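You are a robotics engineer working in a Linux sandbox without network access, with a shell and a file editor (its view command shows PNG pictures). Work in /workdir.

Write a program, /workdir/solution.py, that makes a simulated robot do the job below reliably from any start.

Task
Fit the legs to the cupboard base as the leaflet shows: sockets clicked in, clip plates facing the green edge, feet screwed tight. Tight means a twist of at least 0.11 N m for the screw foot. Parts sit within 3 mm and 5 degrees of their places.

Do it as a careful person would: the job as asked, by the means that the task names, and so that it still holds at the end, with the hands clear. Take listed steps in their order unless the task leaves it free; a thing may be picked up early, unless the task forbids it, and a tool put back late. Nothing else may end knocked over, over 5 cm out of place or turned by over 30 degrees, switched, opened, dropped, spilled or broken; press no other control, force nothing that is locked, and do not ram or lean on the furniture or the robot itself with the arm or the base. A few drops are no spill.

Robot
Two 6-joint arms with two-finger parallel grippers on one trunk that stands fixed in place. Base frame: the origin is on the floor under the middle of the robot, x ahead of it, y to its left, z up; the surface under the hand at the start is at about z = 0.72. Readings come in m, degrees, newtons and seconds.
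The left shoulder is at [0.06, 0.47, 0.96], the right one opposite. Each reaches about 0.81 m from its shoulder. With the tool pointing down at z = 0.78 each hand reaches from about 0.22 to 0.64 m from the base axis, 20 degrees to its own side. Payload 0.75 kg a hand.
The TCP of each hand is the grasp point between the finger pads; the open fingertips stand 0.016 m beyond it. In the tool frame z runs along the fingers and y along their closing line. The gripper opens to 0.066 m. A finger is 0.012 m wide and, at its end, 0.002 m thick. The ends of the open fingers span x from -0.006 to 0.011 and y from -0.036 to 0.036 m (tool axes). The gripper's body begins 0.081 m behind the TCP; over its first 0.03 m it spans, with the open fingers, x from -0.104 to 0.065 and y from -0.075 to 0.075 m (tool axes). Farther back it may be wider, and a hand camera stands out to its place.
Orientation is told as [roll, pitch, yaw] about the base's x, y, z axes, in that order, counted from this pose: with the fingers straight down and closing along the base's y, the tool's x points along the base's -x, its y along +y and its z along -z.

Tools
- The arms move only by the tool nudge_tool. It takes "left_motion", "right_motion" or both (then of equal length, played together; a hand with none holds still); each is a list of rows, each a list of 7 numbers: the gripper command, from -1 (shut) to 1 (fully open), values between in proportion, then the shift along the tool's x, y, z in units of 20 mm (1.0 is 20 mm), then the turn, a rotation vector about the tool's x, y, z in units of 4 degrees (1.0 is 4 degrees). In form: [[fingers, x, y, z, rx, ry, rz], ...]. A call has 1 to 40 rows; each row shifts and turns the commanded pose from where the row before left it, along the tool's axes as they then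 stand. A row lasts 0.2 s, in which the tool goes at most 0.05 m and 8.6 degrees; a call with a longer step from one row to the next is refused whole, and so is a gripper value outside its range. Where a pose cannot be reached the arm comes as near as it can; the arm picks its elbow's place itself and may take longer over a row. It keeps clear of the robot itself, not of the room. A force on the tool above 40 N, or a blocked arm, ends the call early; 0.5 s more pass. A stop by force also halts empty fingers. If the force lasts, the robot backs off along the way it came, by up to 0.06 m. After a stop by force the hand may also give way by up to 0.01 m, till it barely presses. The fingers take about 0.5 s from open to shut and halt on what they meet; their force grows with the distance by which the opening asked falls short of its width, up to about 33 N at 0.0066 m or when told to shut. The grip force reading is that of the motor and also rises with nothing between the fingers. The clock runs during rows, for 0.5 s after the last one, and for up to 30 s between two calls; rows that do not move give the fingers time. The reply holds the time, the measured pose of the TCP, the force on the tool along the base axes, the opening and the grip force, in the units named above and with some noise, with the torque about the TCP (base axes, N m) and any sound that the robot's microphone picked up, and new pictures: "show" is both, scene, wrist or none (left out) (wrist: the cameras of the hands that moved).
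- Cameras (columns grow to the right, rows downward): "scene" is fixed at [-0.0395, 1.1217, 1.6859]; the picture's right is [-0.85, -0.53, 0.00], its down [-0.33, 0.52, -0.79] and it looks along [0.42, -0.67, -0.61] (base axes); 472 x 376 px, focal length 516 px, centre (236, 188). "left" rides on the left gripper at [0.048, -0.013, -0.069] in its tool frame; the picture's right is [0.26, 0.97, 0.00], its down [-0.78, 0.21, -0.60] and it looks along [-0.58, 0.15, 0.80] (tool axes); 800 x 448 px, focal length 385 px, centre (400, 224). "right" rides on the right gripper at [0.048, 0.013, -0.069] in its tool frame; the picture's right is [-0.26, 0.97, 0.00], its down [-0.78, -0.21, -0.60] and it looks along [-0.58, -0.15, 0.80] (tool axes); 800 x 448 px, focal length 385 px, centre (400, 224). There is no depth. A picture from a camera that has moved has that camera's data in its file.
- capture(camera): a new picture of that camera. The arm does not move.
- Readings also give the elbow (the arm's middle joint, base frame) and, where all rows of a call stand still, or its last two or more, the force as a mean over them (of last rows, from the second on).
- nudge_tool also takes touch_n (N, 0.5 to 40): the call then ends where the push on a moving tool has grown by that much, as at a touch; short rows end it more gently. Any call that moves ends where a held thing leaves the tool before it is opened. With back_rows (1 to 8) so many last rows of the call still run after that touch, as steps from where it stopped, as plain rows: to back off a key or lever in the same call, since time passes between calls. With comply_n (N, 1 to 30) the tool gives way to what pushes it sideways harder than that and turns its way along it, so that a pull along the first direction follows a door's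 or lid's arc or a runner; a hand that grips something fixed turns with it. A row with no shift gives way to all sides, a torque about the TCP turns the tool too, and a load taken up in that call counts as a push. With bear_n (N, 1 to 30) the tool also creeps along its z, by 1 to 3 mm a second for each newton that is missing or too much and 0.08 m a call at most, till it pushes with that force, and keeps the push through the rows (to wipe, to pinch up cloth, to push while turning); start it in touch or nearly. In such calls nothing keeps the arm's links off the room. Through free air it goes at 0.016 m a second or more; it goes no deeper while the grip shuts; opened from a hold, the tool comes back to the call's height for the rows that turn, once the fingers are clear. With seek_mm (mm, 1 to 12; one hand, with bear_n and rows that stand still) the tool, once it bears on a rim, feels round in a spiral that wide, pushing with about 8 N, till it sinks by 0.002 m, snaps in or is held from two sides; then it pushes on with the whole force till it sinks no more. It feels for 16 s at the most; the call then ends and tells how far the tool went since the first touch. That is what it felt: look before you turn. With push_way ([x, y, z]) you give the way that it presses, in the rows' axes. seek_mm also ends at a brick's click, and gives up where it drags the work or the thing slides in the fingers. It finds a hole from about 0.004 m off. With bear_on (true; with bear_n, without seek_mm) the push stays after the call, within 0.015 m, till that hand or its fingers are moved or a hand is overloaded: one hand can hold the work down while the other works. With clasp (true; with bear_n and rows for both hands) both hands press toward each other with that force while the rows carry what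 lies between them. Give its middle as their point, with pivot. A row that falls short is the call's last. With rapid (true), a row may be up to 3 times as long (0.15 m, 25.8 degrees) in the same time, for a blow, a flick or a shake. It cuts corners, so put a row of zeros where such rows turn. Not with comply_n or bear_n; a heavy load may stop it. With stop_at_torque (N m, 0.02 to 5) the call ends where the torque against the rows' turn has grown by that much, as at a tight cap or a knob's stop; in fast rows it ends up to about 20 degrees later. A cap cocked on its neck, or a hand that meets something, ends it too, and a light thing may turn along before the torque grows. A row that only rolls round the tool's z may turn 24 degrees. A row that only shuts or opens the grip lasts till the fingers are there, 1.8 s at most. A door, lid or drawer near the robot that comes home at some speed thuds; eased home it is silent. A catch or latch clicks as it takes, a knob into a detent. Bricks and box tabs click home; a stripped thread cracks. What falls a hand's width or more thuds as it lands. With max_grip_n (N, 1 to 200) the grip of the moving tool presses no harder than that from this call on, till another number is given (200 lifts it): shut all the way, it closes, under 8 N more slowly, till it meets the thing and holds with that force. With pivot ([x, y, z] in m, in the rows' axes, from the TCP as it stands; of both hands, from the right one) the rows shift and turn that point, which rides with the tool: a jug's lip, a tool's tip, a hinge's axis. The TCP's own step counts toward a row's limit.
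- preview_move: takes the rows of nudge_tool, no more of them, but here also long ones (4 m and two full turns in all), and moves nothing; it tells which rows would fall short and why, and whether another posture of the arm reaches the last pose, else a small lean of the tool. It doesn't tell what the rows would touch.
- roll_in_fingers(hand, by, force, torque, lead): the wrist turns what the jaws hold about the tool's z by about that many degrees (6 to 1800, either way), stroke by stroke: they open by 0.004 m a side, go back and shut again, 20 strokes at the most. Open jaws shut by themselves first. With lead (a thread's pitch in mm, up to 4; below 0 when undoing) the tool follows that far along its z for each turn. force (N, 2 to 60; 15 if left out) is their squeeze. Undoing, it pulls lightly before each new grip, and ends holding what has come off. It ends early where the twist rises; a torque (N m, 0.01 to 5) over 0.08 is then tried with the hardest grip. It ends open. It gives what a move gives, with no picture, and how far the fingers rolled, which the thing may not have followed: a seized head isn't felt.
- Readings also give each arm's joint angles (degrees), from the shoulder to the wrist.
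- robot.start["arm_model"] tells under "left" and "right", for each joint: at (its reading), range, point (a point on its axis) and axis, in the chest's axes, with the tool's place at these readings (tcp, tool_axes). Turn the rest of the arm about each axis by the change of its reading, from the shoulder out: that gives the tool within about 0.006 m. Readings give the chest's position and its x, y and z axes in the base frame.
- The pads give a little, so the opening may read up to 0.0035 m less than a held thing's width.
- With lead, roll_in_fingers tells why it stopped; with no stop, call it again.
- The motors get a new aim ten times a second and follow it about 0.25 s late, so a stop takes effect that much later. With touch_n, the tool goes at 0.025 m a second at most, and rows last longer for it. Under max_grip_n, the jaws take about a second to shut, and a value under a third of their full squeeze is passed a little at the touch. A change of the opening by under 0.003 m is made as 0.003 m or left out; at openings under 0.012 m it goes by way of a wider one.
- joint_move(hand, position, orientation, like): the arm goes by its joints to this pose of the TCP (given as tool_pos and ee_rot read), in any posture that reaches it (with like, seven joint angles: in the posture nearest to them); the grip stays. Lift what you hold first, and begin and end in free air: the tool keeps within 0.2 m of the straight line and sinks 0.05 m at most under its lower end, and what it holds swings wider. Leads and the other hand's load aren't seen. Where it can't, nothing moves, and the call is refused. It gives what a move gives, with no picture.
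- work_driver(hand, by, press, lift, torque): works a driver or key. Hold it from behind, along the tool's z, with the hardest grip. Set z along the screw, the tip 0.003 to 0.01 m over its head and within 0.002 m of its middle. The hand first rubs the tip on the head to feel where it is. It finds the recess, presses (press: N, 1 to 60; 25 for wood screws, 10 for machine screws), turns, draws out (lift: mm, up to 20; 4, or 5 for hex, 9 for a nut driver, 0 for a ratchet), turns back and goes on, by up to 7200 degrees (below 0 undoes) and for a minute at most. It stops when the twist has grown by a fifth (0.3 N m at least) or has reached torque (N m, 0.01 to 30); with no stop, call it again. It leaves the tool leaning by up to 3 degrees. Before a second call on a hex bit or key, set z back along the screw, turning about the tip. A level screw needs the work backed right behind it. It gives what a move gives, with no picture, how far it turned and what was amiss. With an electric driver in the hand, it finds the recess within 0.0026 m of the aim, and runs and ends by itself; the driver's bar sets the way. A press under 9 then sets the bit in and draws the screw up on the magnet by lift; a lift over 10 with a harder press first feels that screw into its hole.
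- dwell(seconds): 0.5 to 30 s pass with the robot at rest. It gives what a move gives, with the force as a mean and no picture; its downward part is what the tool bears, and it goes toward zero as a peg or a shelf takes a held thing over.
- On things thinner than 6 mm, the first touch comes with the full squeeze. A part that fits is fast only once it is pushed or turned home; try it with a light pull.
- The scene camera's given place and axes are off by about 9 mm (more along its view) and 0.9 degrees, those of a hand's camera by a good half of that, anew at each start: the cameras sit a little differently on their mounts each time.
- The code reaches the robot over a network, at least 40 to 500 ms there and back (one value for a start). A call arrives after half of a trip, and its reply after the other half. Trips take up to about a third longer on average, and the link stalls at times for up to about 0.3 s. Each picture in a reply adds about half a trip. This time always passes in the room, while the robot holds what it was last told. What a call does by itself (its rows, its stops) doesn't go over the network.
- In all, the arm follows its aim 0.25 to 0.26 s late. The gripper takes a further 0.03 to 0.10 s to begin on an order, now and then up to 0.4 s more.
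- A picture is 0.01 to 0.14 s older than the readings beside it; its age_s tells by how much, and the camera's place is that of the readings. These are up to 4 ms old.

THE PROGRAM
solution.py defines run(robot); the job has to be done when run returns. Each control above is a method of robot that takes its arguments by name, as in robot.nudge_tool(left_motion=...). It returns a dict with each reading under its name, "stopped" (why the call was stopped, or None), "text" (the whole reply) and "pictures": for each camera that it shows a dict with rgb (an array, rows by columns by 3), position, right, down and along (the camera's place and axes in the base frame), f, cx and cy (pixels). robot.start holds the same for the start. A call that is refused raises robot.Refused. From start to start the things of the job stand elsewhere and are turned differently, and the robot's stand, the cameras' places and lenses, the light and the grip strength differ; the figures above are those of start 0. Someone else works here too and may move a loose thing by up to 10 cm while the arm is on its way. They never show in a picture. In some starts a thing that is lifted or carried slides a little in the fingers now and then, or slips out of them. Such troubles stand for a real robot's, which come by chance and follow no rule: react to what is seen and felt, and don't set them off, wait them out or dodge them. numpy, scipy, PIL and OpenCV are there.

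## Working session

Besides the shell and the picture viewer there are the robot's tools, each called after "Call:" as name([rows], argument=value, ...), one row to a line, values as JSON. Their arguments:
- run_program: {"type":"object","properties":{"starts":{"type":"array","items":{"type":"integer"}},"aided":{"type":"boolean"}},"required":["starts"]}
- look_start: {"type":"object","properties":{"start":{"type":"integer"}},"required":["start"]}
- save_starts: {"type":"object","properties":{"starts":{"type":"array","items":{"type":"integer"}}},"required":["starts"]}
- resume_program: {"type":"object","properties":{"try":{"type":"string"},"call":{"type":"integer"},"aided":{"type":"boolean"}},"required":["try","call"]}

Start 0 reads:
t: 0.0
left_tool_pos: [0.3431, 0.4567, 1.0707]
left_ee_rot: [0.0, 0.5, -0.1]
left_wrist_force: [0.0, -0.5, -0.2]
left_moment: [-0.01, 0.01, -0.01]
left_grip_width: 0.0659
left_grip_force: 0.1
left_joint angles: [2.6, -14.0, 0.0, 103.0, 0.1, 91.5, 2.5]
left_elbow: [0.0449, 0.4709, 1.265]
right_tool_pos: [0.2895, -0.0094, 0.9955]
right_ee_rot: [-0.8, 0.3, -0.1]
right_wrist_force: [0.5, -0.6, -0.5]
right_moment: [0.03, 0.04, 0.02]
right_grip_width: 0.0659
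right_grip_force: 0.0
right_joint angles: [63.5, 34.4, 0.0, 51.5, 0.0, 94.9, 63.5]
right_elbow: [0.1571, -0.2741, 1.1739]
chest position: [0.0, -0.0001, 0.96]
chest axes: [[1.0, -0.0004, 0.0], [0.0004, 1.0, 0.0], [0.0, 0.0, 1.0]]
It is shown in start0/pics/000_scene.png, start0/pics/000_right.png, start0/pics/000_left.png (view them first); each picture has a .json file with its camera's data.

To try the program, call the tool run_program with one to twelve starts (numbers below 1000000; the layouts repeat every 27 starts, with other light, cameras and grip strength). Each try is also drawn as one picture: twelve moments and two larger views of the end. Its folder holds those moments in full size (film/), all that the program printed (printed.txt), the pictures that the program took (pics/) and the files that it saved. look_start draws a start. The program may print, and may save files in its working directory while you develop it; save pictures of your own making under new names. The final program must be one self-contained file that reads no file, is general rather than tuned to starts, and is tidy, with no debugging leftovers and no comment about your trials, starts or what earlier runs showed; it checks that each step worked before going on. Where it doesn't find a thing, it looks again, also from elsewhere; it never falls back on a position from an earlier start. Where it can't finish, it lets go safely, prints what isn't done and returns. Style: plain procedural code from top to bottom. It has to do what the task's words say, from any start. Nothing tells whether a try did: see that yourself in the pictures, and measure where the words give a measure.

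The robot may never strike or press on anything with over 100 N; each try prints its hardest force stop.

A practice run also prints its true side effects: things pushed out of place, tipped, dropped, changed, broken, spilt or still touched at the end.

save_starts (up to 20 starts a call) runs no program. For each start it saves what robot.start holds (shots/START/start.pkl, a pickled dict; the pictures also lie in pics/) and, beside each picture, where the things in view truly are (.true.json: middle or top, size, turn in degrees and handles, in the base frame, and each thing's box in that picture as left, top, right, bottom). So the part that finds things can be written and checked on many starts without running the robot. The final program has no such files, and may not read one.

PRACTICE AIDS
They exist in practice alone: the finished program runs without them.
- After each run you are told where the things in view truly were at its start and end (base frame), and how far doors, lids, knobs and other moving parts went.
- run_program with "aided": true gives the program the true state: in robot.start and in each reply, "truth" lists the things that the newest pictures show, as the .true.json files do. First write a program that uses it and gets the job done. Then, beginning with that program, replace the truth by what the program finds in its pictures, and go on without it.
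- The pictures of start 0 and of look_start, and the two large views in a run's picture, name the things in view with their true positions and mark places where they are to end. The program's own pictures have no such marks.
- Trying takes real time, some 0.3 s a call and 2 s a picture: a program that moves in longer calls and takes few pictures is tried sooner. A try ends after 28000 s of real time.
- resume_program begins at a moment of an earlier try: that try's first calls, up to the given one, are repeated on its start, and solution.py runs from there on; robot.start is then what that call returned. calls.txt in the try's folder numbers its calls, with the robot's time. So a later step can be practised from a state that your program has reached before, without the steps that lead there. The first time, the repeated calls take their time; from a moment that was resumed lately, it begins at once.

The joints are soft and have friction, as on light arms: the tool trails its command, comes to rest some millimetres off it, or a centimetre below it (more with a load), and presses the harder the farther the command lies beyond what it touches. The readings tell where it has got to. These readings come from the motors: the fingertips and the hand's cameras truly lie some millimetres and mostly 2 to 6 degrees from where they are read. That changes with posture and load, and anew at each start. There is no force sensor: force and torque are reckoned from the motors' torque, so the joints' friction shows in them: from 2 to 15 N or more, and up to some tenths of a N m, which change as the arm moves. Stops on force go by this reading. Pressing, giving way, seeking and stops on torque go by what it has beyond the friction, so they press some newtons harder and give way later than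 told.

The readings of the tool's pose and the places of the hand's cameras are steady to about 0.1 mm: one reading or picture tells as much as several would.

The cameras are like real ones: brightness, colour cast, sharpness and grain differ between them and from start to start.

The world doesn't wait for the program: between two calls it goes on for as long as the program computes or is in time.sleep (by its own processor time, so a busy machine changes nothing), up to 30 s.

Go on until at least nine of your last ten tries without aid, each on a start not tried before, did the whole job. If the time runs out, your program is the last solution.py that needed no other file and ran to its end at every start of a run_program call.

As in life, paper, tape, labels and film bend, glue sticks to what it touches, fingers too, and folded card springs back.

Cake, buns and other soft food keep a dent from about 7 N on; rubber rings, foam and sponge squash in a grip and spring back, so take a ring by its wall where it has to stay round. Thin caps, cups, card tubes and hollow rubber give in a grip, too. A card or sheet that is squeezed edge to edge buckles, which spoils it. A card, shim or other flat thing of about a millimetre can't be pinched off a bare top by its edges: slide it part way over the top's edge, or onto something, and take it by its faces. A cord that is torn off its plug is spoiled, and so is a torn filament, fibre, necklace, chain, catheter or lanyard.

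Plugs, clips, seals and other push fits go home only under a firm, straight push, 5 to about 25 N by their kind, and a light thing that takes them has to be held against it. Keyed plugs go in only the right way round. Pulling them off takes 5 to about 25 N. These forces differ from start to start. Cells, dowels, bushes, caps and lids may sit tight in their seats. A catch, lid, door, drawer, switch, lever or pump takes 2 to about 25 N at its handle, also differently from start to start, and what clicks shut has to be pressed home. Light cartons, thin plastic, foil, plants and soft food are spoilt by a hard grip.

```bash
cd /workdir; ls -laR . | head -50; cat start0/pics/*.json; nproc; free -g; python3 -V
```

```text
.:
total 16
drwxr-xr-x  4 agent agent 4096 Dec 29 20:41 .
drwxr-xr-x 22 root  root  4096 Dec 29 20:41 ..
drwxr-xr-x  2 agent agent 4096 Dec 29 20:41 pics
drwxr-xr-x  3 agent agent 4096 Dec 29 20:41 start0

./pics:
total 8
drwxr-xr-x 2 agent agent 4096 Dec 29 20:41 .
drwxr-xr-x 4 agent agent 4096 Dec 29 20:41 ..

./start0:
total 12
drwxr-xr-x 3 agent agent 4096 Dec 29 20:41 .
drwxr-xr-x 4 agent agent 4096 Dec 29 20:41 ..
drwxr-xr-x 2 agent agent 4096 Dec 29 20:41 pics

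./start0/pics:
total 1320
drwxr-xr-x 2 agent agent   4096 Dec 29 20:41 .
drwxr-xr-x 3 agent agent   4096 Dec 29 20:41 ..
-rw-r--r-- 1 agent agent    197 Jan  1  1970 000_left.json
-rw-r--r-- 1 agent agent 542584 Jan  1  1970 000_left.png
-rw-r--r-- 1 agent agent    199 Jan  1  1970 000_right.json
-rw-r--r-- 1 agent agent 468377 Jan  1  1970 000_right.png
-rw-r--r-- 1 agent agent    199 Jan  1  1970 000_scene.json
-rw-r--r-- 1 agent agent 313685 Jan  1  1970 000_scene.png
{"position": [0.2956, 0.4441, 1.1409], "right": [-0.2546, 0.9671, 0.0015], "down": [0.7805, 0.2045, 0.5908], "along": [0.571, 0.1516, -0.8069], "f": 384.7, "cx": 400.0, "cy": 224.0, "age_s": 0.053}{"position": [0.2414, 0.0042, 1.0651], "right": [0.257, 0.9664, -0.0138], "down": [0.7779, -0.1984, 0.5963], "along": [0.5735, -0.1639, -0.8026], "f": 384.7, "cx": 400.0, "cy": 224.0, "age_s": 0.044}{"position": [-0.0395, 1.1217, 1.6859], "right": [-0.8481, -0.5298, 0.0], "down": [-0.3257, 0.5214, -0.7887], "along": [0.4178, -0.669, -0.6147], "f": 516.5, "cx": 236.0, "cy": 188.0, "age_s": 0.084}2
               total        used        free      shared  buff/cache   available
Mem:               3           0           3           0           0           3
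Swap:              0           0           0
Python 3.13.15
```

View /workdir/start0/pics/000_scene.png

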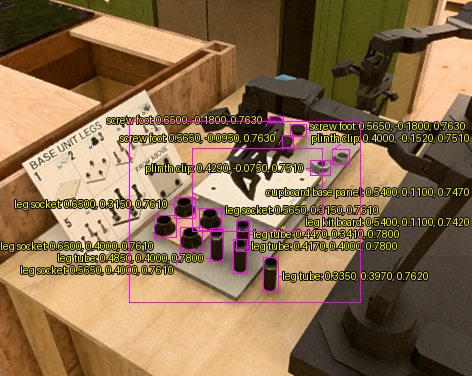

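View /workdir/start0/pics/000_right.png

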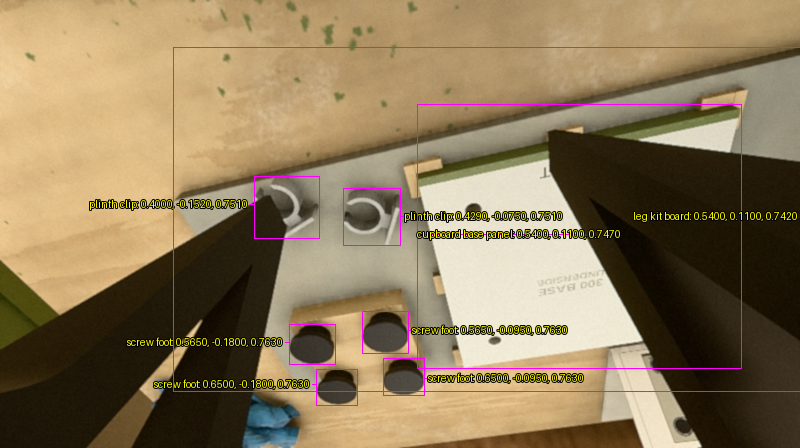

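View /workdir/start0/pics/000_left.png

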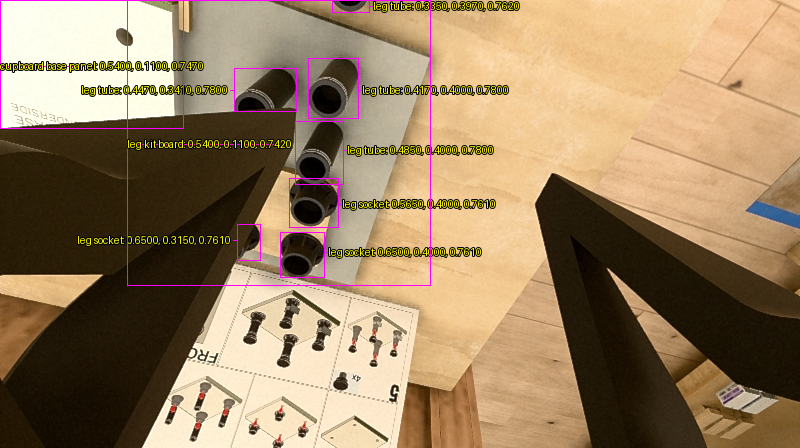

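Call:
save_starts(starts=[0,1,2,3,4,5,6,7,8,9,10,11,12,13,14,15,16,17,18,19])

```text
shots/0: start.pkl, pics/000_scene.true.json, pics/000_right.true.json, pics/000_left.true.json
shots/1: start.pkl, pics/000_scene.true.json, pics/000_right.true.json, pics/000_left.true.json
shots/2: start.pkl, pics/000_scene.true.json, pics/000_right.true.json, pics/000_left.true.json
shots/3: start.pkl, pics/000_scene.true.json, pics/000_right.true.json, pics/000_left.true.json
shots/4: start.pkl, pics/000_scene.true.json, pics/000_right.true.json, pics/000_left.true.json
shots/5: start.pkl, pics/000_scene.true.json, pics/000_right.true.json, pics/000_left.true.json
shots/6: start.pkl, pics/000_scene.true.json, pics/000_right.true.json, pics/000_left.true.json
shots/7: start.pkl, pics/000_scene.true.json, pics/000_right.true.json, pics/000_left.true.json
shots/8: start.pkl, pics/000_scene.true.json, pics/000_right.true.json, pics/000_left.true.json
shots/9: start.pkl, pics/000_scene.true.json, pics/000_right.true.json, pics/000_left.true.json
shots/10: start.pkl, pics/000_scene.true.json, pics/000_right.true.json, pics/000_left.true.json
shots/11: start.pkl, pics/000_scene.true.json, pics/000_right.true.json, pics/000_left.true.json
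shots/12: start.pkl, pics/000_scene.true.json, pics/000_right.true.json, pics/000_left.true.json
shots/13: start.pkl, pics/000_scene.true.json, pics/000_right.true.json, pics/000_left.true.json
shots/14: start.pkl, pics/000_scene.true.json, pics/000_right.true.json, pics/000_left.true.json
shots/15: start.pkl, pics/000_scene.true.json, pics/000_right.true.json, pics/000_left.true.json
shots/16: start.pkl, pics/000_scene.true.json, pics/000_right.true.json, pics/000_left.true.json
shots/17: start.pkl, pics/000_scene.true.json, pics/000_right.true.json, pics/000_left.true.json
shots/18: start.pkl, pics/000_scene.true.json, pics/000_right.true.json, pics/000_left.true.json
shots/19: start.pkl, pics/000_scene.true.json, pics/000_right.true.json, pics/000_left.true.json
```

Call:
look_start(start=1)

```text
t: 0.0
left_tool_pos: [0.3415, 0.2412, 1.0733]
left_ee_rot: [0.3, 0.5, -0.1]
left_wrist_force: [0.1, -0.2, -0.5]
left_moment: [0.03, 0.02, 0.0]
left_grip_width: 0.066
left_grip_force: 0.0
left_joint angles: [39.0, 1.1, 0.0, 86.2, 0.1, 93.3, 38.9]
left_elbow: [0.1111, 0.4292, 1.2589]
right_tool_pos: [0.3524, -0.0303, 0.9914]
right_ee_rot: [-0.7, 0.5, 0.1]
right_wrist_force: [-0.1, 0.5, 0.3]
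right_moment: [-0.02, -0.04, 0.01]
right_grip_width: 0.066
right_grip_force: 0.2
right_joint angles: [56.4, 38.5, 0.0, 45.2, 0.1, 97.2, 56.2]
right_elbow: [0.1888, -0.2759, 1.1582]
chest position: [-0.0, -0.0001, 0.9599]
chest axes: [[1.0, -0.0004, 0.0], [0.0004, 1.0, 0.0], [0.0, 0.0, 1.0]]
pictures: runs/002_start1/pics/000_scene.png, runs/002_start1/pics/000_right.png, runs/002_start1/pics/000_left.png
```

```bash
cd /workdir; ls -R shots/0; python3 -c "
import json,pickle
for c in ['scene','right','left']:
    print(c); 
    d=json.load(open(f'shots/0/pics/000_{c}.true.json'))
    print(type(d))
    for t in (d if isinstance(d,list) else d.items()): print(t)
s=pickle.load(open('shots/0/start.pkl','rb'))
for k,v in s.items():
    if k!='pictures': print(k,v)
print(s['pictures']['scene'].keys())
"; pip list 2>/dev/null
```

```text
shots/0:
pics
start.pkl

shots/0/pics:
000_left.json
000_left.png
000_left.true.json
000_right.json
000_right.png
000_right.true.json
000_scene.json
000_scene.png
000_scene.true.json
scene
<class 'dict'>
('time_s', 0.0)
('things', [{'name': 'leg tube', 'centre': [0.335, 0.397, 0.762], 'size': [0.032, 0.032, 0.085], 'yaw': 73.0, 'tilt': 0, 'foot_top_z': [0.72, 0.805], 'box': [263, 257, 278, 291]}, {'name': 'leg tube', 'centre': [0.485, 0.4, 0.78], 'size': [0.032, 0.032, 0.085], 'yaw': -90.0, 'tilt': 0, 'foot_top_z': [0.738, 0.823], 'box': [210, 228, 223, 261]}, {'name': 'leg tube', 'centre': [0.447, 0.341, 0.78], 'size': [0.032, 0.032, 0.085], 'yaw': 127.0, 'tilt': 0, 'foot_top_z': [0.738, 0.823], 'box': [236, 220, 249, 251]}, {'name': 'leg tube', 'centre': [0.417, 0.4, 0.78], 'size': [0.032, 0.032, 0.085], 'yaw': -90.0, 'tilt': 0, 'foot_top_z': [0.738, 0.823], 'box': [233, 239, 247, 273]}, {'name': 'plinth clip', 'centre': [0.429, -0.075, 0.751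], 'size': [0.044, 0.048, 0.026], 'yaw': 152.0, 'tilt': 0, 'foot_top_z': [0.738, 0.764], 'box': [310, 160, 330, 175]}, {'name': 'plinth clip', 'centre': [0.4, -0.152, 0.751], 'size': [0.044, 0.048, 0.026], 'yaw': 111.0, 'tilt': 0, 'foot_top_z': [0.738, 0.764], 'box': [332, 149, 349, 164]}, {'name': 'leg socket', 'centre': [0.65, 0.315, 0.761], 'size': [0.058, 0.058, 0.042], 'yaw': -90.0, 'tilt': 0, 'foot_top_z': [0.74, 0.782], 'box': [174, 197, 195, 218]}, {'name': 'leg socket', 'centre': [0.65, 0.4, 0.761], 'size': [0.058, 0.058, 0.042], 'yaw': -90.0, 'tilt': 0, 'foot_top_z': [0.74, 0.782], 'box': [154, 215, 176, 237]}, {'name': 'leg socket', 'centre': [0.565, 0.315, 0.761], 'size': [0.058, 0.058, 0.042], 'yaw': -90.0, 'tilt': 0, 'foot_top_z': [0.74, 0.782], 'box': [199, 208, 221, 230]}, {'name': 'leg socket', 'centre': [0.565, 0.4, 0.761], 'size': [0.058, 0.058, 0.042], 'yaw': -90.0, 'tilt': 0, 'foot_top_z': [0.74, 0.782], 'box': [180, 227, 202, 250]}, {'name': 'screw foot', 'centre': [0.65, -0.095, 0.763], 'size': [0.05, 0.05, 0.046], 'yaw': -90.0, 'tilt': 0, 'foot_top_z': [0.74, 0.786]}, {'name': 'screw foot', 'centre': [0.65, -0.18, 0.763], 'size': [0.05, 0.05, 0.046], 'yaw': -90.0, 'tilt': 0, 'foot_top_z': [0.74, 0.786], 'box': [269, 116, 283, 122]}, {'name': 'screw foot', 'centre': [0.565, -0.095, 0.763], 'size': [0.05, 0.05, 0.046], 'yaw': -90.0, 'tilt': 0, 'foot_top_z': [0.74, 0.786], 'box': [282, 135, 293, 147]}, {'name': 'screw foot', 'centre': [0.565, -0.18, 0.763], 'size': [0.05, 0.05, 0.046], 'yaw': -90.0, 'tilt': 0, 'foot_top_z': [0.74, 0.786], 'box': [290, 124, 306, 136]}, {'name': 'cupboard base panel', 'centre': [0.54, 0.11, 0.747], 'size': [0.264, 0.28, 0.018], 'yaw': -90.0, 'tilt': 0, 'foot_top_z': [0.738, 0.756], 'box': [192, 148, 322, 231]}, {'name':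 'leg kit board', 'centre': [0.54, 0.11, 0.742], 'size': [0.74, 0.33, 0.044], 'yaw': -90.0, 'tilt': 0, 'foot_top_z': [0.72, 0.764], 'box': [129, 121, 360, 302]}])
right
<class 'dict'>
('time_s', 0.0)
('things', [{'name': 'leg tube', 'centre': [0.335, 0.397, 0.762], 'size': [0.032, 0.032, 0.085], 'yaw': 73.0, 'tilt': 0, 'foot_top_z': [0.72, 0.805]}, {'name': 'leg tube', 'centre': [0.485, 0.4, 0.78], 'size': [0.032, 0.032, 0.085], 'yaw': -90.0, 'tilt': 0, 'foot_top_z': [0.738, 0.823]}, {'name': 'leg tube', 'centre': [0.447, 0.341, 0.78], 'size': [0.032, 0.032, 0.085], 'yaw': 127.0, 'tilt': 0, 'foot_top_z': [0.738, 0.823]}, {'name': 'leg tube', 'centre': [0.417, 0.4, 0.78], 'size': [0.032, 0.032, 0.085], 'yaw': -90.0, 'tilt': 0, 'foot_top_z': [0.738, 0.823]}, {'name': 'plinth clip', 'centre': [0.429, -0.075, 0.751], 'size': [0.044, 0.048, 0.026], 'yaw': 152.0, 'tilt': 0, 'foot_top_z': [0.738, 0.764], 'box': [343, 188, 400, 245]}, {'name': 'plinth clip', 'centre': [0.4, -0.152, 0.751], 'size': [0.044, 0.048, 0.026], 'yaw': 111.0, 'tilt': 0, 'foot_top_z': [0.738, 0.764], 'box': [254, 176, 319, 238]}, {'name': 'leg socket', 'centre': [0.65, 0.315, 0.761], 'size': [0.058, 0.058, 0.042], 'yaw': -90.0, 'tilt': 0, 'foot_top_z': [0.74, 0.782]}, {'name': 'leg socket', 'centre': [0.65, 0.4, 0.761], 'size': [0.058, 0.058, 0.042], 'yaw': -90.0, 'tilt': 0, 'foot_top_z': [0.74, 0.782]}, {'name': 'leg socket', 'centre': [0.565, 0.315, 0.761], 'size': [0.058, 0.058, 0.042], 'yaw': -90.0, 'tilt': 0, 'foot_top_z': [0.74, 0.782]}, {'name': 'leg socket', 'centre': [0.565, 0.4, 0.761], 'size': [0.058, 0.058, 0.042], 'yaw': -90.0, 'tilt': 0, 'foot_top_z': [0.74, 0.782]}, {'name': 'screw foot', 'centre': [0.65, -0.095, 0.763], 'size': [0.05, 0.05, 0.046], 'yaw': -90.0, 'tilt': 0, 'foot_top_z': [0.74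, 0.786], 'box': [383, 358, 424, 395]}, {'name': 'screw foot', 'centre': [0.65, -0.18, 0.763], 'size': [0.05, 0.05, 0.046], 'yaw': -90.0, 'tilt': 0, 'foot_top_z': [0.74, 0.786], 'box': [316, 369, 357, 405]}, {'name': 'screw foot', 'centre': [0.565, -0.095, 0.763], 'size': [0.05, 0.05, 0.046], 'yaw': -90.0, 'tilt': 0, 'foot_top_z': [0.74, 0.786], 'box': [362, 311, 408, 353]}, {'name': 'screw foot', 'centre': [0.565, -0.18, 0.763], 'size': [0.05, 0.05, 0.046], 'yaw': -90.0, 'tilt': 0, 'foot_top_z': [0.74, 0.786], 'box': [289, 324, 335, 364]}, {'name': 'cupboard base panel', 'centre': [0.54, 0.11, 0.747], 'size': [0.264, 0.28, 0.018], 'yaw': -90.0, 'tilt': 0, 'foot_top_z': [0.738, 0.756], 'box': [417, 104, 741, 368]}, {'name': 'leg kit board', 'centre': [0.54, 0.11, 0.742], 'size': [0.74, 0.33, 0.044], 'yaw': -90.0, 'tilt': 0, 'foot_top_z': [0.72, 0.764], 'box': [173, 47, 800, 391]}])
left
<class 'dict'>
('time_s', 0.0)
('things', [{'name': 'leg tube', 'centre': [0.335, 0.397, 0.762], 'size': [0.032, 0.032, 0.085], 'yaw': 73.0, 'tilt': 0, 'foot_top_z': [0.72, 0.805], 'box': [332, 0, 369, 12]}, {'name': 'leg tube', 'centre': [0.485, 0.4, 0.78], 'size': [0.032, 0.032, 0.085], 'yaw': -90.0, 'tilt': 0, 'foot_top_z': [0.738, 0.823], 'box': [295, 121, 343, 184]}, {'name': 'leg tube', 'centre': [0.447, 0.341, 0.78], 'size': [0.032, 0.032, 0.085], 'yaw': 127.0, 'tilt': 0, 'foot_top_z': [0.738, 0.823], 'box': [234, 68, 296, 111]}, {'name': 'leg tube', 'centre': [0.417, 0.4, 0.78], 'size': [0.032, 0.032, 0.085], 'yaw': -90.0, 'tilt': 0, 'foot_top_z': [0.738, 0.823], 'box': [308, 58, 358, 118]}, {'name': 'plinth clip', 'centre': [0.429, -0.075, 0.751], 'size': [0.044, 0.048, 0.026], 'yaw': 152.0, 'tilt': 0, 'foot_top_z': [0.738, 0.764]}, {'name': 'plinth clip', 'centre': [0.4, -0.152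, 0.751], 'size': [0.044, 0.048, 0.026], 'yaw': 111.0, 'tilt': 0, 'foot_top_z': [0.738, 0.764]}, {'name': 'leg socket', 'centre': [0.65, 0.315, 0.761], 'size': [0.058, 0.058, 0.042], 'yaw': -90.0, 'tilt': 0, 'foot_top_z': [0.74, 0.782], 'box': [237, 224, 260, 260]}, {'name': 'leg socket', 'centre': [0.65, 0.4, 0.761], 'size': [0.058, 0.058, 0.042], 'yaw': -90.0, 'tilt': 0, 'foot_top_z': [0.74, 0.782], 'box': [280, 232, 324, 277]}, {'name': 'leg socket', 'centre': [0.565, 0.315, 0.761], 'size': [0.058, 0.058, 0.042], 'yaw': -90.0, 'tilt': 0, 'foot_top_z': [0.74, 0.782]}, {'name': 'leg socket', 'centre': [0.565, 0.4, 0.761], 'size': [0.058, 0.058, 0.042], 'yaw': -90.0, 'tilt': 0, 'foot_top_z': [0.74, 0.782], 'box': [289, 178, 338, 227]}, {'name': 'screw foot', 'centre': [0.65, -0.095, 0.763], 'size': [0.05, 0.05, 0.046], 'yaw': -90.0, 'tilt': 0, 'foot_top_z': [0.74, 0.786]}, {'name': 'screw foot', 'centre': [0.65, -0.18, 0.763], 'size': [0.05, 0.05, 0.046], 'yaw': -90.0, 'tilt': 0, 'foot_top_z': [0.74, 0.786]}, {'name': 'screw foot', 'centre': [0.565, -0.095, 0.763], 'size': [0.05, 0.05, 0.046], 'yaw': -90.0, 'tilt': 0, 'foot_top_z': [0.74, 0.786]}, {'name': 'screw foot', 'centre': [0.565, -0.18, 0.763], 'size': [0.05, 0.05, 0.046], 'yaw': -90.0, 'tilt': 0, 'foot_top_z': [0.74, 0.786]}, {'name': 'cupboard base panel', 'centre': [0.54, 0.11, 0.747], 'size': [0.264, 0.28, 0.018], 'yaw': -90.0, 'tilt': 0, 'foot_top_z': [0.738, 0.756], 'box': [0, 0, 183, 128]}, {'name': 'leg kit board', 'centre': [0.54, 0.11, 0.742], 'size': [0.74, 0.33, 0.044], 'yaw': -90.0, 'tilt': 0, 'foot_top_z': [0.72, 0.764], 'box': [127, 0, 430, 285]}])
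stopped None
text t: 0.0
left_tool_pos: [0.3431, 0.4567, 1.0707]
left_ee_rot: [0.0, 0.5, -0.1]
left_wrist_force: [0.0, -0.5, -0.2]
left_moment: [-0.01, 0.01, -0.01]
left_grip_width: 0.0659
left_grip_force: 0.1
left_joint angles: [2.6, -14.0, 0.0, 103.0, 0.1, 91.5, 2.5]
left_elbow: [0.0449, 0.4709, 1.265]
right_tool_pos: [0.2895, -0.0094, 0.9955]
right_ee_rot: [-0.8, 0.3, -0.1]
right_wrist_force: [0.5, -0.6, -0.5]
right_moment: [0.03, 0.04, 0.02]
right_grip_width: 0.0659
right_grip_force: 0.0
right_joint angles: [63.5, 34.4, 0.0, 51.5, 0.0, 94.9, 63.5]
right_elbow: [0.1571, -0.2741, 1.1739]
chest position: [0.0, -0.0001, 0.96]
chest axes: [[1.0, -0.0004, 0.0], [0.0004, 1.0, 0.0], [0.0, 0.0, 1.0]]
t 0.0
left_tool_pos [0.3431, 0.4567, 1.0707]
left_ee_rot [0.0, 0.5, -0.1]
left_wrist_force [0.0, -0.5, -0.2]
left_moment [-0.01, 0.01, -0.01]
left_grip_width 0.0659
left_grip_force 0.1
left_joint angles [2.6, -14.0, 0.0, 103.0, 0.1, 91.5, 2.5]
left_elbow [0.0449, 0.4709, 1.265]
right_tool_pos [0.2895, -0.0094, 0.9955]
right_ee_rot [-0.8, 0.3, -0.1]
right_wrist_force [0.5, -0.6, -0.5]
right_moment [0.03, 0.04, 0.02]
right_grip_width 0.0659
right_grip_force 0.0
right_joint angles [63.5, 34.4, 0.0, 51.5, 0.0, 94.9, 63.5]
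right_elbow [0.1571, -0.2741, 1.1739]
chest position [0.0, -0.0001, 0.96]
chest axes [[1.0, -0.0004, 0.0], [0.0004, 1.0, 0.0], [0.0, 0.0, 1.0]]
arm_model {'left': {'at': [2.63, -14.02, 0.0, 103.03, 0.06, 91.53, 2.54], 'range': [[-175.0, 175.0], [-104.0, 70.0], [0.0, 0.0], [2.0, 178.0], [-175.0, 175.0], [-105.0, 126.0], [-175.0, 175.0]], 'point': [[0.06, 0.47, -0.0481], [0.06, 0.47, 0.0], [0.06, 0.47, 0.0], [0.0451, 0.4707, 0.3055], [0.2449, 0.4615, 0.3089], [0.3448, 0.4569, 0.3107], [0.3438, 0.4568, 0.2059]], 'axis': [[0.0, 0.0, -1.0], [0.0459, 0.9989, 0.0], [0.0, 0.0, 0.0], [0.0459, 0.9989, 0.0], [-0.9988, 0.0459, -0.0172], [0.0459, 0.9989, -0.001], [0.0094, 0.0006, 1.0]], 'slides': [False, False, False, False, False, False, False], 'tcp': [0.343, 0.4568, 0.1109], 'tool_axes': [[-1.0, 0.0009, 0.0086], [0.0009, 1.0, -0.0006], [-0.0086, -0.0006, -1.0]]}, 'right': {'at': [63.55, 34.41, 0.0, 51.48, -0.04, 94.94, 63.53], 'range': [[-175.0, 175.0], [-104.0, 70.0], [0.0, 0.0], [2.0, 178.0], [-175.0, 175.0], [-105.0, 126.0], [-175.0, 175.0]], 'point': [[0.06, -0.47, -0.048], [0.06, -0.47, 0.0], [0.06, -0.47, 0.0], [0.1574, -0.2742, 0.2138], [0.2463, -0.0956, 0.2282], [0.2907, -0.0063, 0.2353], [0.2901, -0.0077, 0.1306]], 'axis': [[0.0, 0.0, 1.0], [-0.8953, 0.4454, 0.0], [0.0, 0.0, 0.0], [-0.8953, 0.4454, 0.0], [0.4443, 0.893, 0.0716], [-0.8953, 0.4455, -0.0007], [-0.0058, -0.0133, -0.9999]], 'slides': [False, False, False, False, False, False, False], 'tcp': [0.2896, -0.009, 0.0356], 'tool_axes': [[-1.0, 0.0005, 0.005], [0.0004, 0.9999, -0.0133], [-0.005, -0.0133, -0.9999]]}}
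dict_keys(['position', 'right', 'down', 'along', 'f', 'cx', 'cy', 'age_s', 'rgb'])
```

Call:
save_starts(starts=[20,21,22,23,24,25,26])

```text
shots/20: start.pkl, pics/000_scene.true.json, pics/000_right.true.json, pics/000_left.true.json
shots/21: start.pkl, pics/000_scene.true.json, pics/000_right.true.json, pics/000_left.true.json
shots/22: start.pkl, pics/000_scene.true.json, pics/000_right.true.json, pics/000_left.true.json
shots/23: start.pkl, pics/000_scene.true.json, pics/000_right.true.json, pics/000_left.true.json
shots/24: start.pkl, pics/000_scene.true.json, pics/000_right.true.json, pics/000_left.true.json
shots/25: start.pkl, pics/000_scene.true.json, pics/000_right.true.json, pics/000_left.true.json
shots/26: start.pkl, pics/000_scene.true.json, pics/000_right.true.json, pics/000_left.true.json
```

```bash
cd /workdir; python3 -c "
import json,pickle
for s in range(27):
    th={}
    for c in ['scene','right','left']:
        d=json.load(open(f'shots/{s}/pics/000_{c}.true.json'))
        for t in d['things']:
            th[(t['name'],tuple(t['centre']))]=t
    st=pickle.load(open(f'shots/{s}/start.pkl','rb'))
    print('START',s,st['left_tool_pos'],st['right_tool_pos'],st['chest position'], st['pictures']['scene']['position'],st['pictures']['scene']['f'],st['pictures']['left']['f'])
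    names=sorted(set(k[0] for k in th))
    for n in names:
        print('  ',n,[ (k[1],int(t['yaw']))+((t['tilt'],) if t['tilt'] else ()) for k,t in th.items() if k[0]==n], set(tuple(t['size']) for k,t in th.items() if k[0]==n))
" | sed 's/, /,/g' | cut -c1-260 | head -120
python3 -c "
from PIL import Image
W=Image.new('RGB',(472*4,376*3))
for i in range(12):
    W.paste(Image.open(f'/workdir/shots/{i}/pics/000_scene.png'),((i%4)*472,(i//4)*376))
W.save('/workdir/pics/m1.png')
"
```

```text
START 0 [0.3431,0.4567,1.0707] [0.2895,-0.0094,0.9955] [0.0,-0.0001,0.96] [-0.0395  1.1217  1.6859] 516.5 384.7
   cupboard base panel [((0.54,0.11,0.747),-90)] {(0.264,0.28,0.018)}
   leg kit board [((0.54,0.11,0.742),-90)] {(0.74,0.33,0.044)}
   leg socket [((0.65,0.315,0.761),-90),((0.65,0.4,0.761),-90),((0.565,0.315,0.761),-90),((0.565,0.4,0.761),-90)] {(0.058,0.058,0.042)}
   leg tube [((0.335,0.397,0.762),73),((0.485,0.4,0.78),-90),((0.447,0.341,0.78),127),((0.417,0.4,0.78),-90)] {(0.032,0.032,0.085)}
   plinth clip [((0.429,-0.075,0.751),152),((0.4,-0.152,0.751),111)] {(0.044,0.048,0.026)}
   screw foot [((0.65,-0.095,0.763),-90),((0.65,-0.18,0.763),-90),((0.565,-0.095,0.763),-90),((0.565,-0.18,0.763),-90)] {(0.05,0.05,0.046)}
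START 1 [0.3415,0.2412,1.0733] [0.3524,-0.0303,0.9914] [-0.0,-0.0001,0.9599] [0.1798 0.8108 1.4264] 453.4 384.7
   cupboard base panel [((0.54,0.01,0.747),-90)] {(0.264,0.28,0.018)}
   leg kit board [((0.54,0.01,0.742),-90)] {(0.74,0.33,0.044)}
   leg socket [((0.65,0.215,0.761),-90),((0.65,0.3,0.761),-90),((0.565,0.215,0.761),-90),((0.565,0.3,0.761),-90)] {(0.058,0.058,0.042)}
   leg tube [((0.441,0.174,0.78),88),((0.472,0.342,0.78),-153),((0.291,0.158,0.736),-92,90),((0.417,0.3,0.78),-90)] {(0.032,0.032,0.085)}
   plinth clip [((0.457,-0.174,0.751),-105),((0.47,-0.263,0.751),17)] {(0.044,0.048,0.026)}
   screw foot [((0.65,-0.195,0.763),-90),((0.65,-0.28,0.763),-90),((0.565,-0.195,0.763),-90)] {(0.05,0.05,0.046)}
START 2 [0.3521,0.2267,1.035] [0.35,-0.0547,1.0298] [0.0001,-0.0,0.9598] [0.32   0.9022 1.3813] 390.9 384.7
   cupboard base panel [((0.54,0.01,0.747),-90)] {(0.264,0.28,0.018)}
   leg kit board [((0.54,0.01,0.742),-90)] {(0.74,0.33,0.044)}
   leg socket [((0.65,0.215,0.761),-90),((0.65,0.3,0.761),-90),((0.565,0.215,0.761),-90),((0.565,0.3,0.761),-90)] {(0.058,0.058,0.042)}
   leg tube [((0.327,0.117,0.762),94),((0.414,0.304,0.78),-165),((0.35,0.019,0.762),124),((0.496,0.357,0.78),-62)] {(0.032,0.032,0.085)}
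   plinth clip [((0.345,-0.067,0.733),-125),((0.381,-0.255,0.751),-143)] {(0.044,0.048,0.026)}
   screw foot [((0.65,-0.195,0.763),-90),((0.65,-0.28,0.763),-90),((0.565,-0.195,0.763),-90),((0.565,-0.28,0.763),-90)] {(0.05,0.05,0.046)}
START 3 [0.302,0.1856,1.0764] [0.3516,-0.0372,0.9727] [-0.0001,-0.0,0.9599] [0.1116 0.682  1.4408] 503.4 384.7
   cupboard base panel [((0.54,-0.04,0.747),-90)] {(0.264,0.28,0.018)}
   leg kit board [((0.54,-0.04,0.742),-90)] {(0.74,0.33,0.044)}
   leg socket [((0.65,0.165,0.761),-90),((0.65,0.25,0.761),-90),((0.565,0.165,0.761),-90),((0.565,0.25,0.761),-90)] {(0.058,0.058,0.042)}
   leg tube [((0.323,0.249,0.762),26),((0.485,0.25,0.78),-90),((0.336,0.103,0.762),154),((0.474,0.301,0.78),16)] {(0.032,0.032,0.085)}
   plinth clip [((0.318,-0.208,0.733),155),((0.429,-0.219,0.751),-81)] {(0.044,0.048,0.026)}
   screw foot [((0.65,-0.245,0.763),-90),((0.65,-0.33,0.763),-90),((0.565,-0.245,0.763),-90),((0.565,-0.33,0.763),-90)] {(0.05,0.05,0.046)}
START 4 [0.406,0.2568,1.0428] [0.3244,-0.1413,1.0141] [0.0001,0.0002,0.96] [ 0.0186 -0.9028  2.2346] 516.5 384.7
   cupboard base panel [((0.54,-0.09,0.747),-90)] {(0.264,0.28,0.018)}
   leg kit board [((0.54,-0.09,0.742),-90)] {(0.74,0.33,0.044)}
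   leg socket [((0.65,0.115,0.761),-90),((0.65,0.2,0.761),-90),((0.565,0.115,0.761),-90),((0.565,0.2,0.761),-90)] {(0.058,0.058,0.042)}
   leg tube [((0.496,0.224,0.78),78),((0.474,0.124,0.78),46),((0.477,0.297,0.762),163)] {(0.032,0.032,0.085)}
   plinth clip [((0.311,-0.2,0.733),109),((0.381,-0.378,0.751),-166)] {(0.044,0.048,0.026)}
   screw foot [((0.65,-0.295,0.763),-90),((0.65,-0.38,0.763),-90),((0.565,-0.295,0.763),-90),((0.565,-0.38,0.763),-90)] {(0.05,0.05,0.046)}
START 5 [0.3338,0.1186,1.0213] [0.3375,-0.1053,0.989] [-0.0002,-0.0001,0.96] [-0.2178  0.7199  2.2343] 516.5 384.7
   cupboard base panel [((0.54,-0.09,0.747),-90)] {(0.264,0.28,0.018)}
   leg kit board [((0.54,-0.09,0.742),-90)] {(0.74,0.33,0.044)}
   leg socket [((0.65,0.115,0.761),-90),((0.65,0.2,0.761),-90),((0.565,0.115,0.761),-90),((0.565,0.2,0.761),-90)] {(0.058,0.058,0.042)}
   leg tube [((0.349,-0.113,0.762),-165),((0.473,0.251,0.78),50),((0.468,0.111,0.78),162),((0.417,0.2,0.78),-90)] {(0.032,0.032,0.085)}
   plinth clip [((0.321,0.011,0.733),-24),((0.383,-0.353,0.751),81)] {(0.044,0.048,0.026)}
   screw foot [((0.65,-0.295,0.763),-90),((0.65,-0.38,0.763),-90),((0.565,-0.295,0.763),-90)] {(0.05,0.05,0.046)}
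START 6 [0.3558,0.2953,1.0643] [0.2888,-0.0194,0.9514] [0.0001,0.0001,0.9599] [0.3138 0.8811 1.4131] 391.7 384.7
   cupboard base panel [((0.54,0.01,0.747),-90)] {(0.264,0.28,0.018)}
   leg kit board [((0.54,0.01,0.742),-90)] {(0.74,0.33,0.044)}
   leg socket [((0.65,0.215,0.761),-90),((0.65,0.3,0.761),-90),((0.565,0.215,0.761),-90),((0.565,0.3,0.761),-90)] {(0.058,0.058,0.042)}
   leg tube [((0.356,0.213,0.762),42),((0.485,0.34,0.78),25),((0.319,-0.02,0.762),41),((0.377,0.301,0.78),134)] {(0.032,0.032,0.085)}
   plinth clip [((0.352,-0.123,0.733),-154),((0.343,-0.218,0.733),-64)] {(0.044,0.048,0.026)}
   screw foot [((0.65,-0.195,0.763),-90),((0.65,-0.28,0.763),-90),((0.565,-0.195,0.763),-90),((0.565,-0.28,0.763),-90)] {(0.05,0.05,0.046)}
START 7 [0.4013,0.3107,1.0559] [0.2897,-0.0195,1.0765] [0.0002,-0.0003,0.9601] [-0.1202  0.9063  2.3024] 516.5 384.7
   cupboard base panel [((0.54,0.01,0.747),-90)] {(0.264,0.28,0.018)}
   leg kit board [((0.54,0.01,0.742),-90)] {(0.74,0.33,0.044)}
   leg socket [((0.65,0.215,0.761),-90),((0.65,0.3,0.761),-90),((0.565,0.215,0.761),-90),((0.565,0.3,0.761),-90)] {(0.058,0.058,0.042)}
   leg tube [((0.353,0.222,0.762),-161),((0.472,0.378,0.78),111),((0.351,-0.003,0.762),158),((0.355,0.304,0.762),8)] {(0.032,0.032,0.085)}
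   plinth clip [((0.454,-0.195,0.751),-90),((0.384,-0.207,0.751),119)] {(0.044,0.048,0.026)}
   screw foot [((0.65,-0.195,0.763),-90),((0.65,-0.28,0.763),-90),((0.565,-0.195,0.763),-90),((0.565,-0.28,0.763),-90)] {(0.05,0.05,0.046)}
START 8 [0.4408,0.3901,0.9873] [0.2867,-0.0438,1.0742] [-0.0001,-0.0,0.9598] [ 0.234  -0.7308  1.3712] 481.1 384.7
   cupboard base panel [((0.54,0.01,0.747),-90)] {(0.264,0.28,0.018)}
   leg kit board [((0.54,0.01,0.742),-90)] {(0.74,0.33,0.044)}
   leg socket [((0.65,0.215,0.761),-90),((0.65,0.3,0.761),-90),((0.565,0.215,0.761),-90),((0.565,0.3,0.761),-90)] {(0.058,0.058,0.042)}
   leg tube [((0.335,0.092,0.762),-30),((0.485,0.3,0.78),-90),((0.343,-0.028,0.762),-50),((0.473,0.354,0.78),124)] {(0.032,0.032,0.085)}
   plinth clip [((0.321,-0.1,0.733),154),((0.314,-0.179,0.733),87)] {(0.044,0.048,0.026)}
   screw foot [((0.65,-0.195,0.763),-90),((0.65,-0.28,0.763),-90),((0.565,-0.195,0.763),-90),((0.565,-0.28,0.763),-90)] {(0.05,0.05,0.046)}
START 9 [0.3702,0.1957,1.0345] [0.2764,-0.0857,1.0487] [-0.0,-0.0,0.9601] [ 0.1223 -0.7623  1.4073] 490.6 384.7
   cupboard base panel [((0.54,-0.04,0.747),-90)] {(0.264,0.28,0.018)}
   leg kit board [((0.54,-0.04,0.742),-90)] {(0.74,0.33,0.044)}
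   leg socket [((0.65,0.165,0.761),-90),((0.65,0.25,0.761),-90),((0.565,0.165,0.761),-90),((0.565,0.25,0.761),-90)] {(0.058,0.058,0.042)}
   leg tube [((0.325,-0.052,0.762),79),((0.495,0.277,0.78),-115),((0.397,0.158,0.78),-25),((0.34,0.257,0.762),-158)] {(0.032,0.032,0.085)}
   plinth clip [((0.414,-0.235,0.751),82),((0.429,-0.304,0.751),94)] {(0.044,0.048,0.026)}
   screw foot [((0.65,-0.245,0.763),-90),((0.65,-0.33,0.763),-90),((0.565,-0.245,0.763),-90),((0.565,-0.33,0.763),-90)] {(0.05,0.05,0.046)}
START 10 [0.2727,0.0992,1.072] [0.3316,-0.1229,0.9873] [0.0,-0.0,0.9601] [0.2524 0.6859 1.3888] 444.1 384.7
   cupboard base panel [((0.54,-0.09,0.747),-90)] {(0.264,0.28,0.018)}
   leg kit board [((0.54,-0.09,0.742),-90)] {(0.74,0.33,0.044)}
   leg socket [((0.65,0.115,0.761),-90),((0.65,0.2,0.761),-90),((0.565,0.115,0.761),-90),((0.565,0.2,0.761),-90)] {(0.058,0.058,0.042)}
   leg tube [((0.327,-0.035,0.762),-78),((0.485,0.2,0.78),-90),((0.338,0.037,0.762),124),((0.404,0.207,0.78),-80)] {(0.032,0.032,0.085)}
   plinth clip [((0.34,-0.143,0.733),-148),((0.389,-0.365,0.751),-132)] {(0.044,0.048,0.026)}
   screw foot [((0.65,-0.295,0.763),-90),((0.65,-0.38,0.763),-90),((0.565,-0.295,0.763),-90),((0.565,-0.38,0.763),-90)] {(0.05,0.05,0.046)}
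START 11 [0.4042,0.3543,1.0297] [0.3465,-0.0694,0.9741] [-0.0,-0.0001,0.9599] [0.2004 1.171  1.593 ] 516.5 384.7
   cupboard base panel [((0.54,0.01,0.747),-90)] {(0.264,0.28,0.018)}
   leg kit board [((0.54,0.01,0.742),-90)] {(0.74,0.33,0.044)}
   leg socket [((0.65,0.215,0.761),-90),((0.65,0.3,0.761),-90),((0.565,0.215,0.761),-90),((0.565,0.3,0.761),-90)] {(0.058,0.058,0.042)}
   leg tube [((0.342,0.292,0.762),122),((0.488,0.344,0.78),-151),((0.334,0.133,0.762),125),((0.417,0.3,0.78),-90)] {(0.032,0.032,0.085)}
   plinth clip [((0.474,-0.206,0.751),-161),((0.37,-0.19,0.751),75)] {(0.044,0.048,0.026)}
   screw foot [((0.65,-0.195,0.763),-90),((0.65,-0.28,0.763),-90),((0.565,-0.195,0.763),-90),((0.565,-0.28,0.763),-90)] {(0.05,0.05,0.046)}
START 12 [0.3742,0.3296,1.0802] [0.3439,-0.084,0.9941] [-0.0,-0.0001,0.9598] [ 0.3493 -0.7237  1.4291] 460.3 384.7
   cupboard base panel [((0.54,0.01,0.747),-90)] {(0.264,0.28,0.018)}
   leg kit board [((0.54,0.01,0.742),-90)] {(0.74,0.33,0.044)}
   leg socket [((0.65,0.215,0.761),-90),((0.65,0.3,0.761),-90),((0.565,0.215,0.761),-90),((0.565,0.3,0.761),-90)] {(0.058,0.058,0.042)}
   leg tube [((0.338,0.176,0.762),-91),((0.5,0.321,0.78),180),((0.298,-0.062,0.736),-92,90),((0.417,0.3,0.78),-90)] {(0.032,0.032,0.085)}
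   plinth clip [((0.343,0.07,0.733),-84),((0.404,-0.223,0.751),129)] {(0.044,0.048,0.026)}
   screw foot [((0.65,-0.195,0.763),-90),((0.65,-0.28,0.763),-90),((0.565,-0.195,0.763),-90),((0.565,-0.28,0.763),-90)] {(0.05,0.05,0.046)}
START 13 [0.3234,0.1457,1.0394] [0.2814,-0.0704,1.0802] [-0.0,-0.0001,0.9602] [ 0.2128 -0.626   1.5785] 374.6 384.7
   cupboard base panel [((0.54,-0.09,0.747),-90)] {(0.264,0.28,0.018)}
   leg kit board [((0.54,-0.09,0.742),-90)] {(0.74,0.33,0.044)}
   leg socket [((0.65,0.115,0.761),-90),((0.65,0.2,0.761),-90),((0.565,0.115,0.761),-90),((0.565,0.2,0.761),-90)] {(0.058,0.058,0.042)}
   leg tube [((0.35,0.153,0.762),-84),((0.478,0.228,0.78),37),((0.332,0.04,0.762),-109),((0.417,0.2,0.78),-90)] {(0.032,0.032,0.085)}
   plinth clip [((0.337,-0.365,0.733),41),((0.488,-0.31,0.751),-135)] {(0.044,0.048,0.026)}
   screw foot [((0.65,-0.295,0.763),-90),((0.65,-0.38,0.763),-90),((0.565,-0.295,0.763),-90),((0.565,-0.38,0.763),-90)] {(0.05,0.05,0.046)}
START 14 [0.393,0.2793,1.0464] [0.2773,-0.0826,1.0486] [0.0003,0.0,0.9599] [0.3589 0.806  1.3531] 393.5 384.7
   cupboard base panel [((0.54,-0.04,0.747),-90)] {(0.264,0.28,0.018)}
   leg kit board [((0.54,-0.04,0.742),-90)] {(0.74,0.33,0.044)}
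   leg socket [((0.65,0.165,0.761),-90),((0.65,0.25,0.761),-90),((0.565,0.165,0.761),-90),((0.565,0.25,0.761),-90)] {(0.058,0.058,0.042)}
   leg tube [((0.321,0.075,0.762),118),((0.494,0.349,0.762),74),((0.358,-0.01,0.762),-13),((0.469,0.252,0.78),12)] {(0.032,0.032,0.085)}
   plinth clip [((0.314,-0.089,0.733),48),((0.348,-0.279,0.733),-135)] {(0.044,0.048,0.026)}
   screw foot [((0.65,-0.245,0.763),-90),((0.65,-0.33,0.763),-90),((0.565,-0.245,0.763),-90),((0.565,-0.33,0.763),-90)] {(0.05,0.05,0.046)}
START 15 [0.3326,0.2538,1.0404] [0.3454,-0.0768,1.0267] [-0.0002,-0.0,0.9599] [-0.7823 -1.1705  2.2655] 516.5 384.7
   cupboard base panel [((0.54,0.01,0.747),-90)] {(0.264,0.28,0.018)}
   leg kit board [((0.54,0.01,0.742),-90)] {(0.74,0.33,0.044)}
   leg socket [((0.65,0.215,0.761),-90),((0.65,0.3,0.761),-90),((0.565,0.215,0.761),-90),((0.565,0.3,0.761),-90)] {(0.058,0.058,0.042)}
   leg tube [((0.322,-0.077,0.762),-7),((0.485,0.3,0.78),-90),((0.356,0.236,0.762),-164),((0.355,0.301,0.762),113)] {(0.032,0.032,0.085)}
   plinth clip [((0.458,-0.164,0.751),-90),((0.487,-0.27,0.751),-74)] {(0.044,0.048,0.026)}
   screw foot [((0.65,-0.195,0.763),-90),((0.65,-0.28,0.763),-90),((0.565,-0.195,0.763),-90),((0.565,-0.28,0.763),-90)] {(0.05,0.05,0.046)}
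START 16 [0.3643,0.3044,1.0153] [0.3538,-0.0204,1.014] [0.0001,-0.0001,0.96] [0.2671 0.8286 1.3798] 398.5 384.7
   cupboard base panel [((0.54,0.01,0.747),-90)] {(0.264,0.28,0.018)}
   leg kit board [((0.54,0.01,0.742),-90)] {(0.74,0.33,0.044)}
   leg socket [((0.65,0.215,0.761),-90),((0.65,0.3,0.761),-90),((0.565,0.215,0.761),-90),((0.565,0.3,0.761),-90)] {(0.058,0.058,0.042)}
   leg tube [((0.347,0.185,0.762),178),((0.499,0.399,0.762),29),((0.319,0.002,0.762),-175),((0.431,0.303,0.78),101)] {(0.032,0.032,0.085)}
   plinth clip [((0.313,-0.1,0.733),126)] {(0.044,0.048,0.026)}
   screw foot [((0.65,-0.195,0.763),-90),((0.65,-0.28,0.763),-90),((0.565,-0.195,0.763),-90),((0.565,-0.28,0.763),-90)] {(0.05,0.05,0.046)}
START 17 [0.4298,0.3312,1.0624] [0.353,-0.0238,0.9791] [-0.0001,0.0,0.9601] [-0.3228  1.1461  2.0252] 516.5 384.7
```

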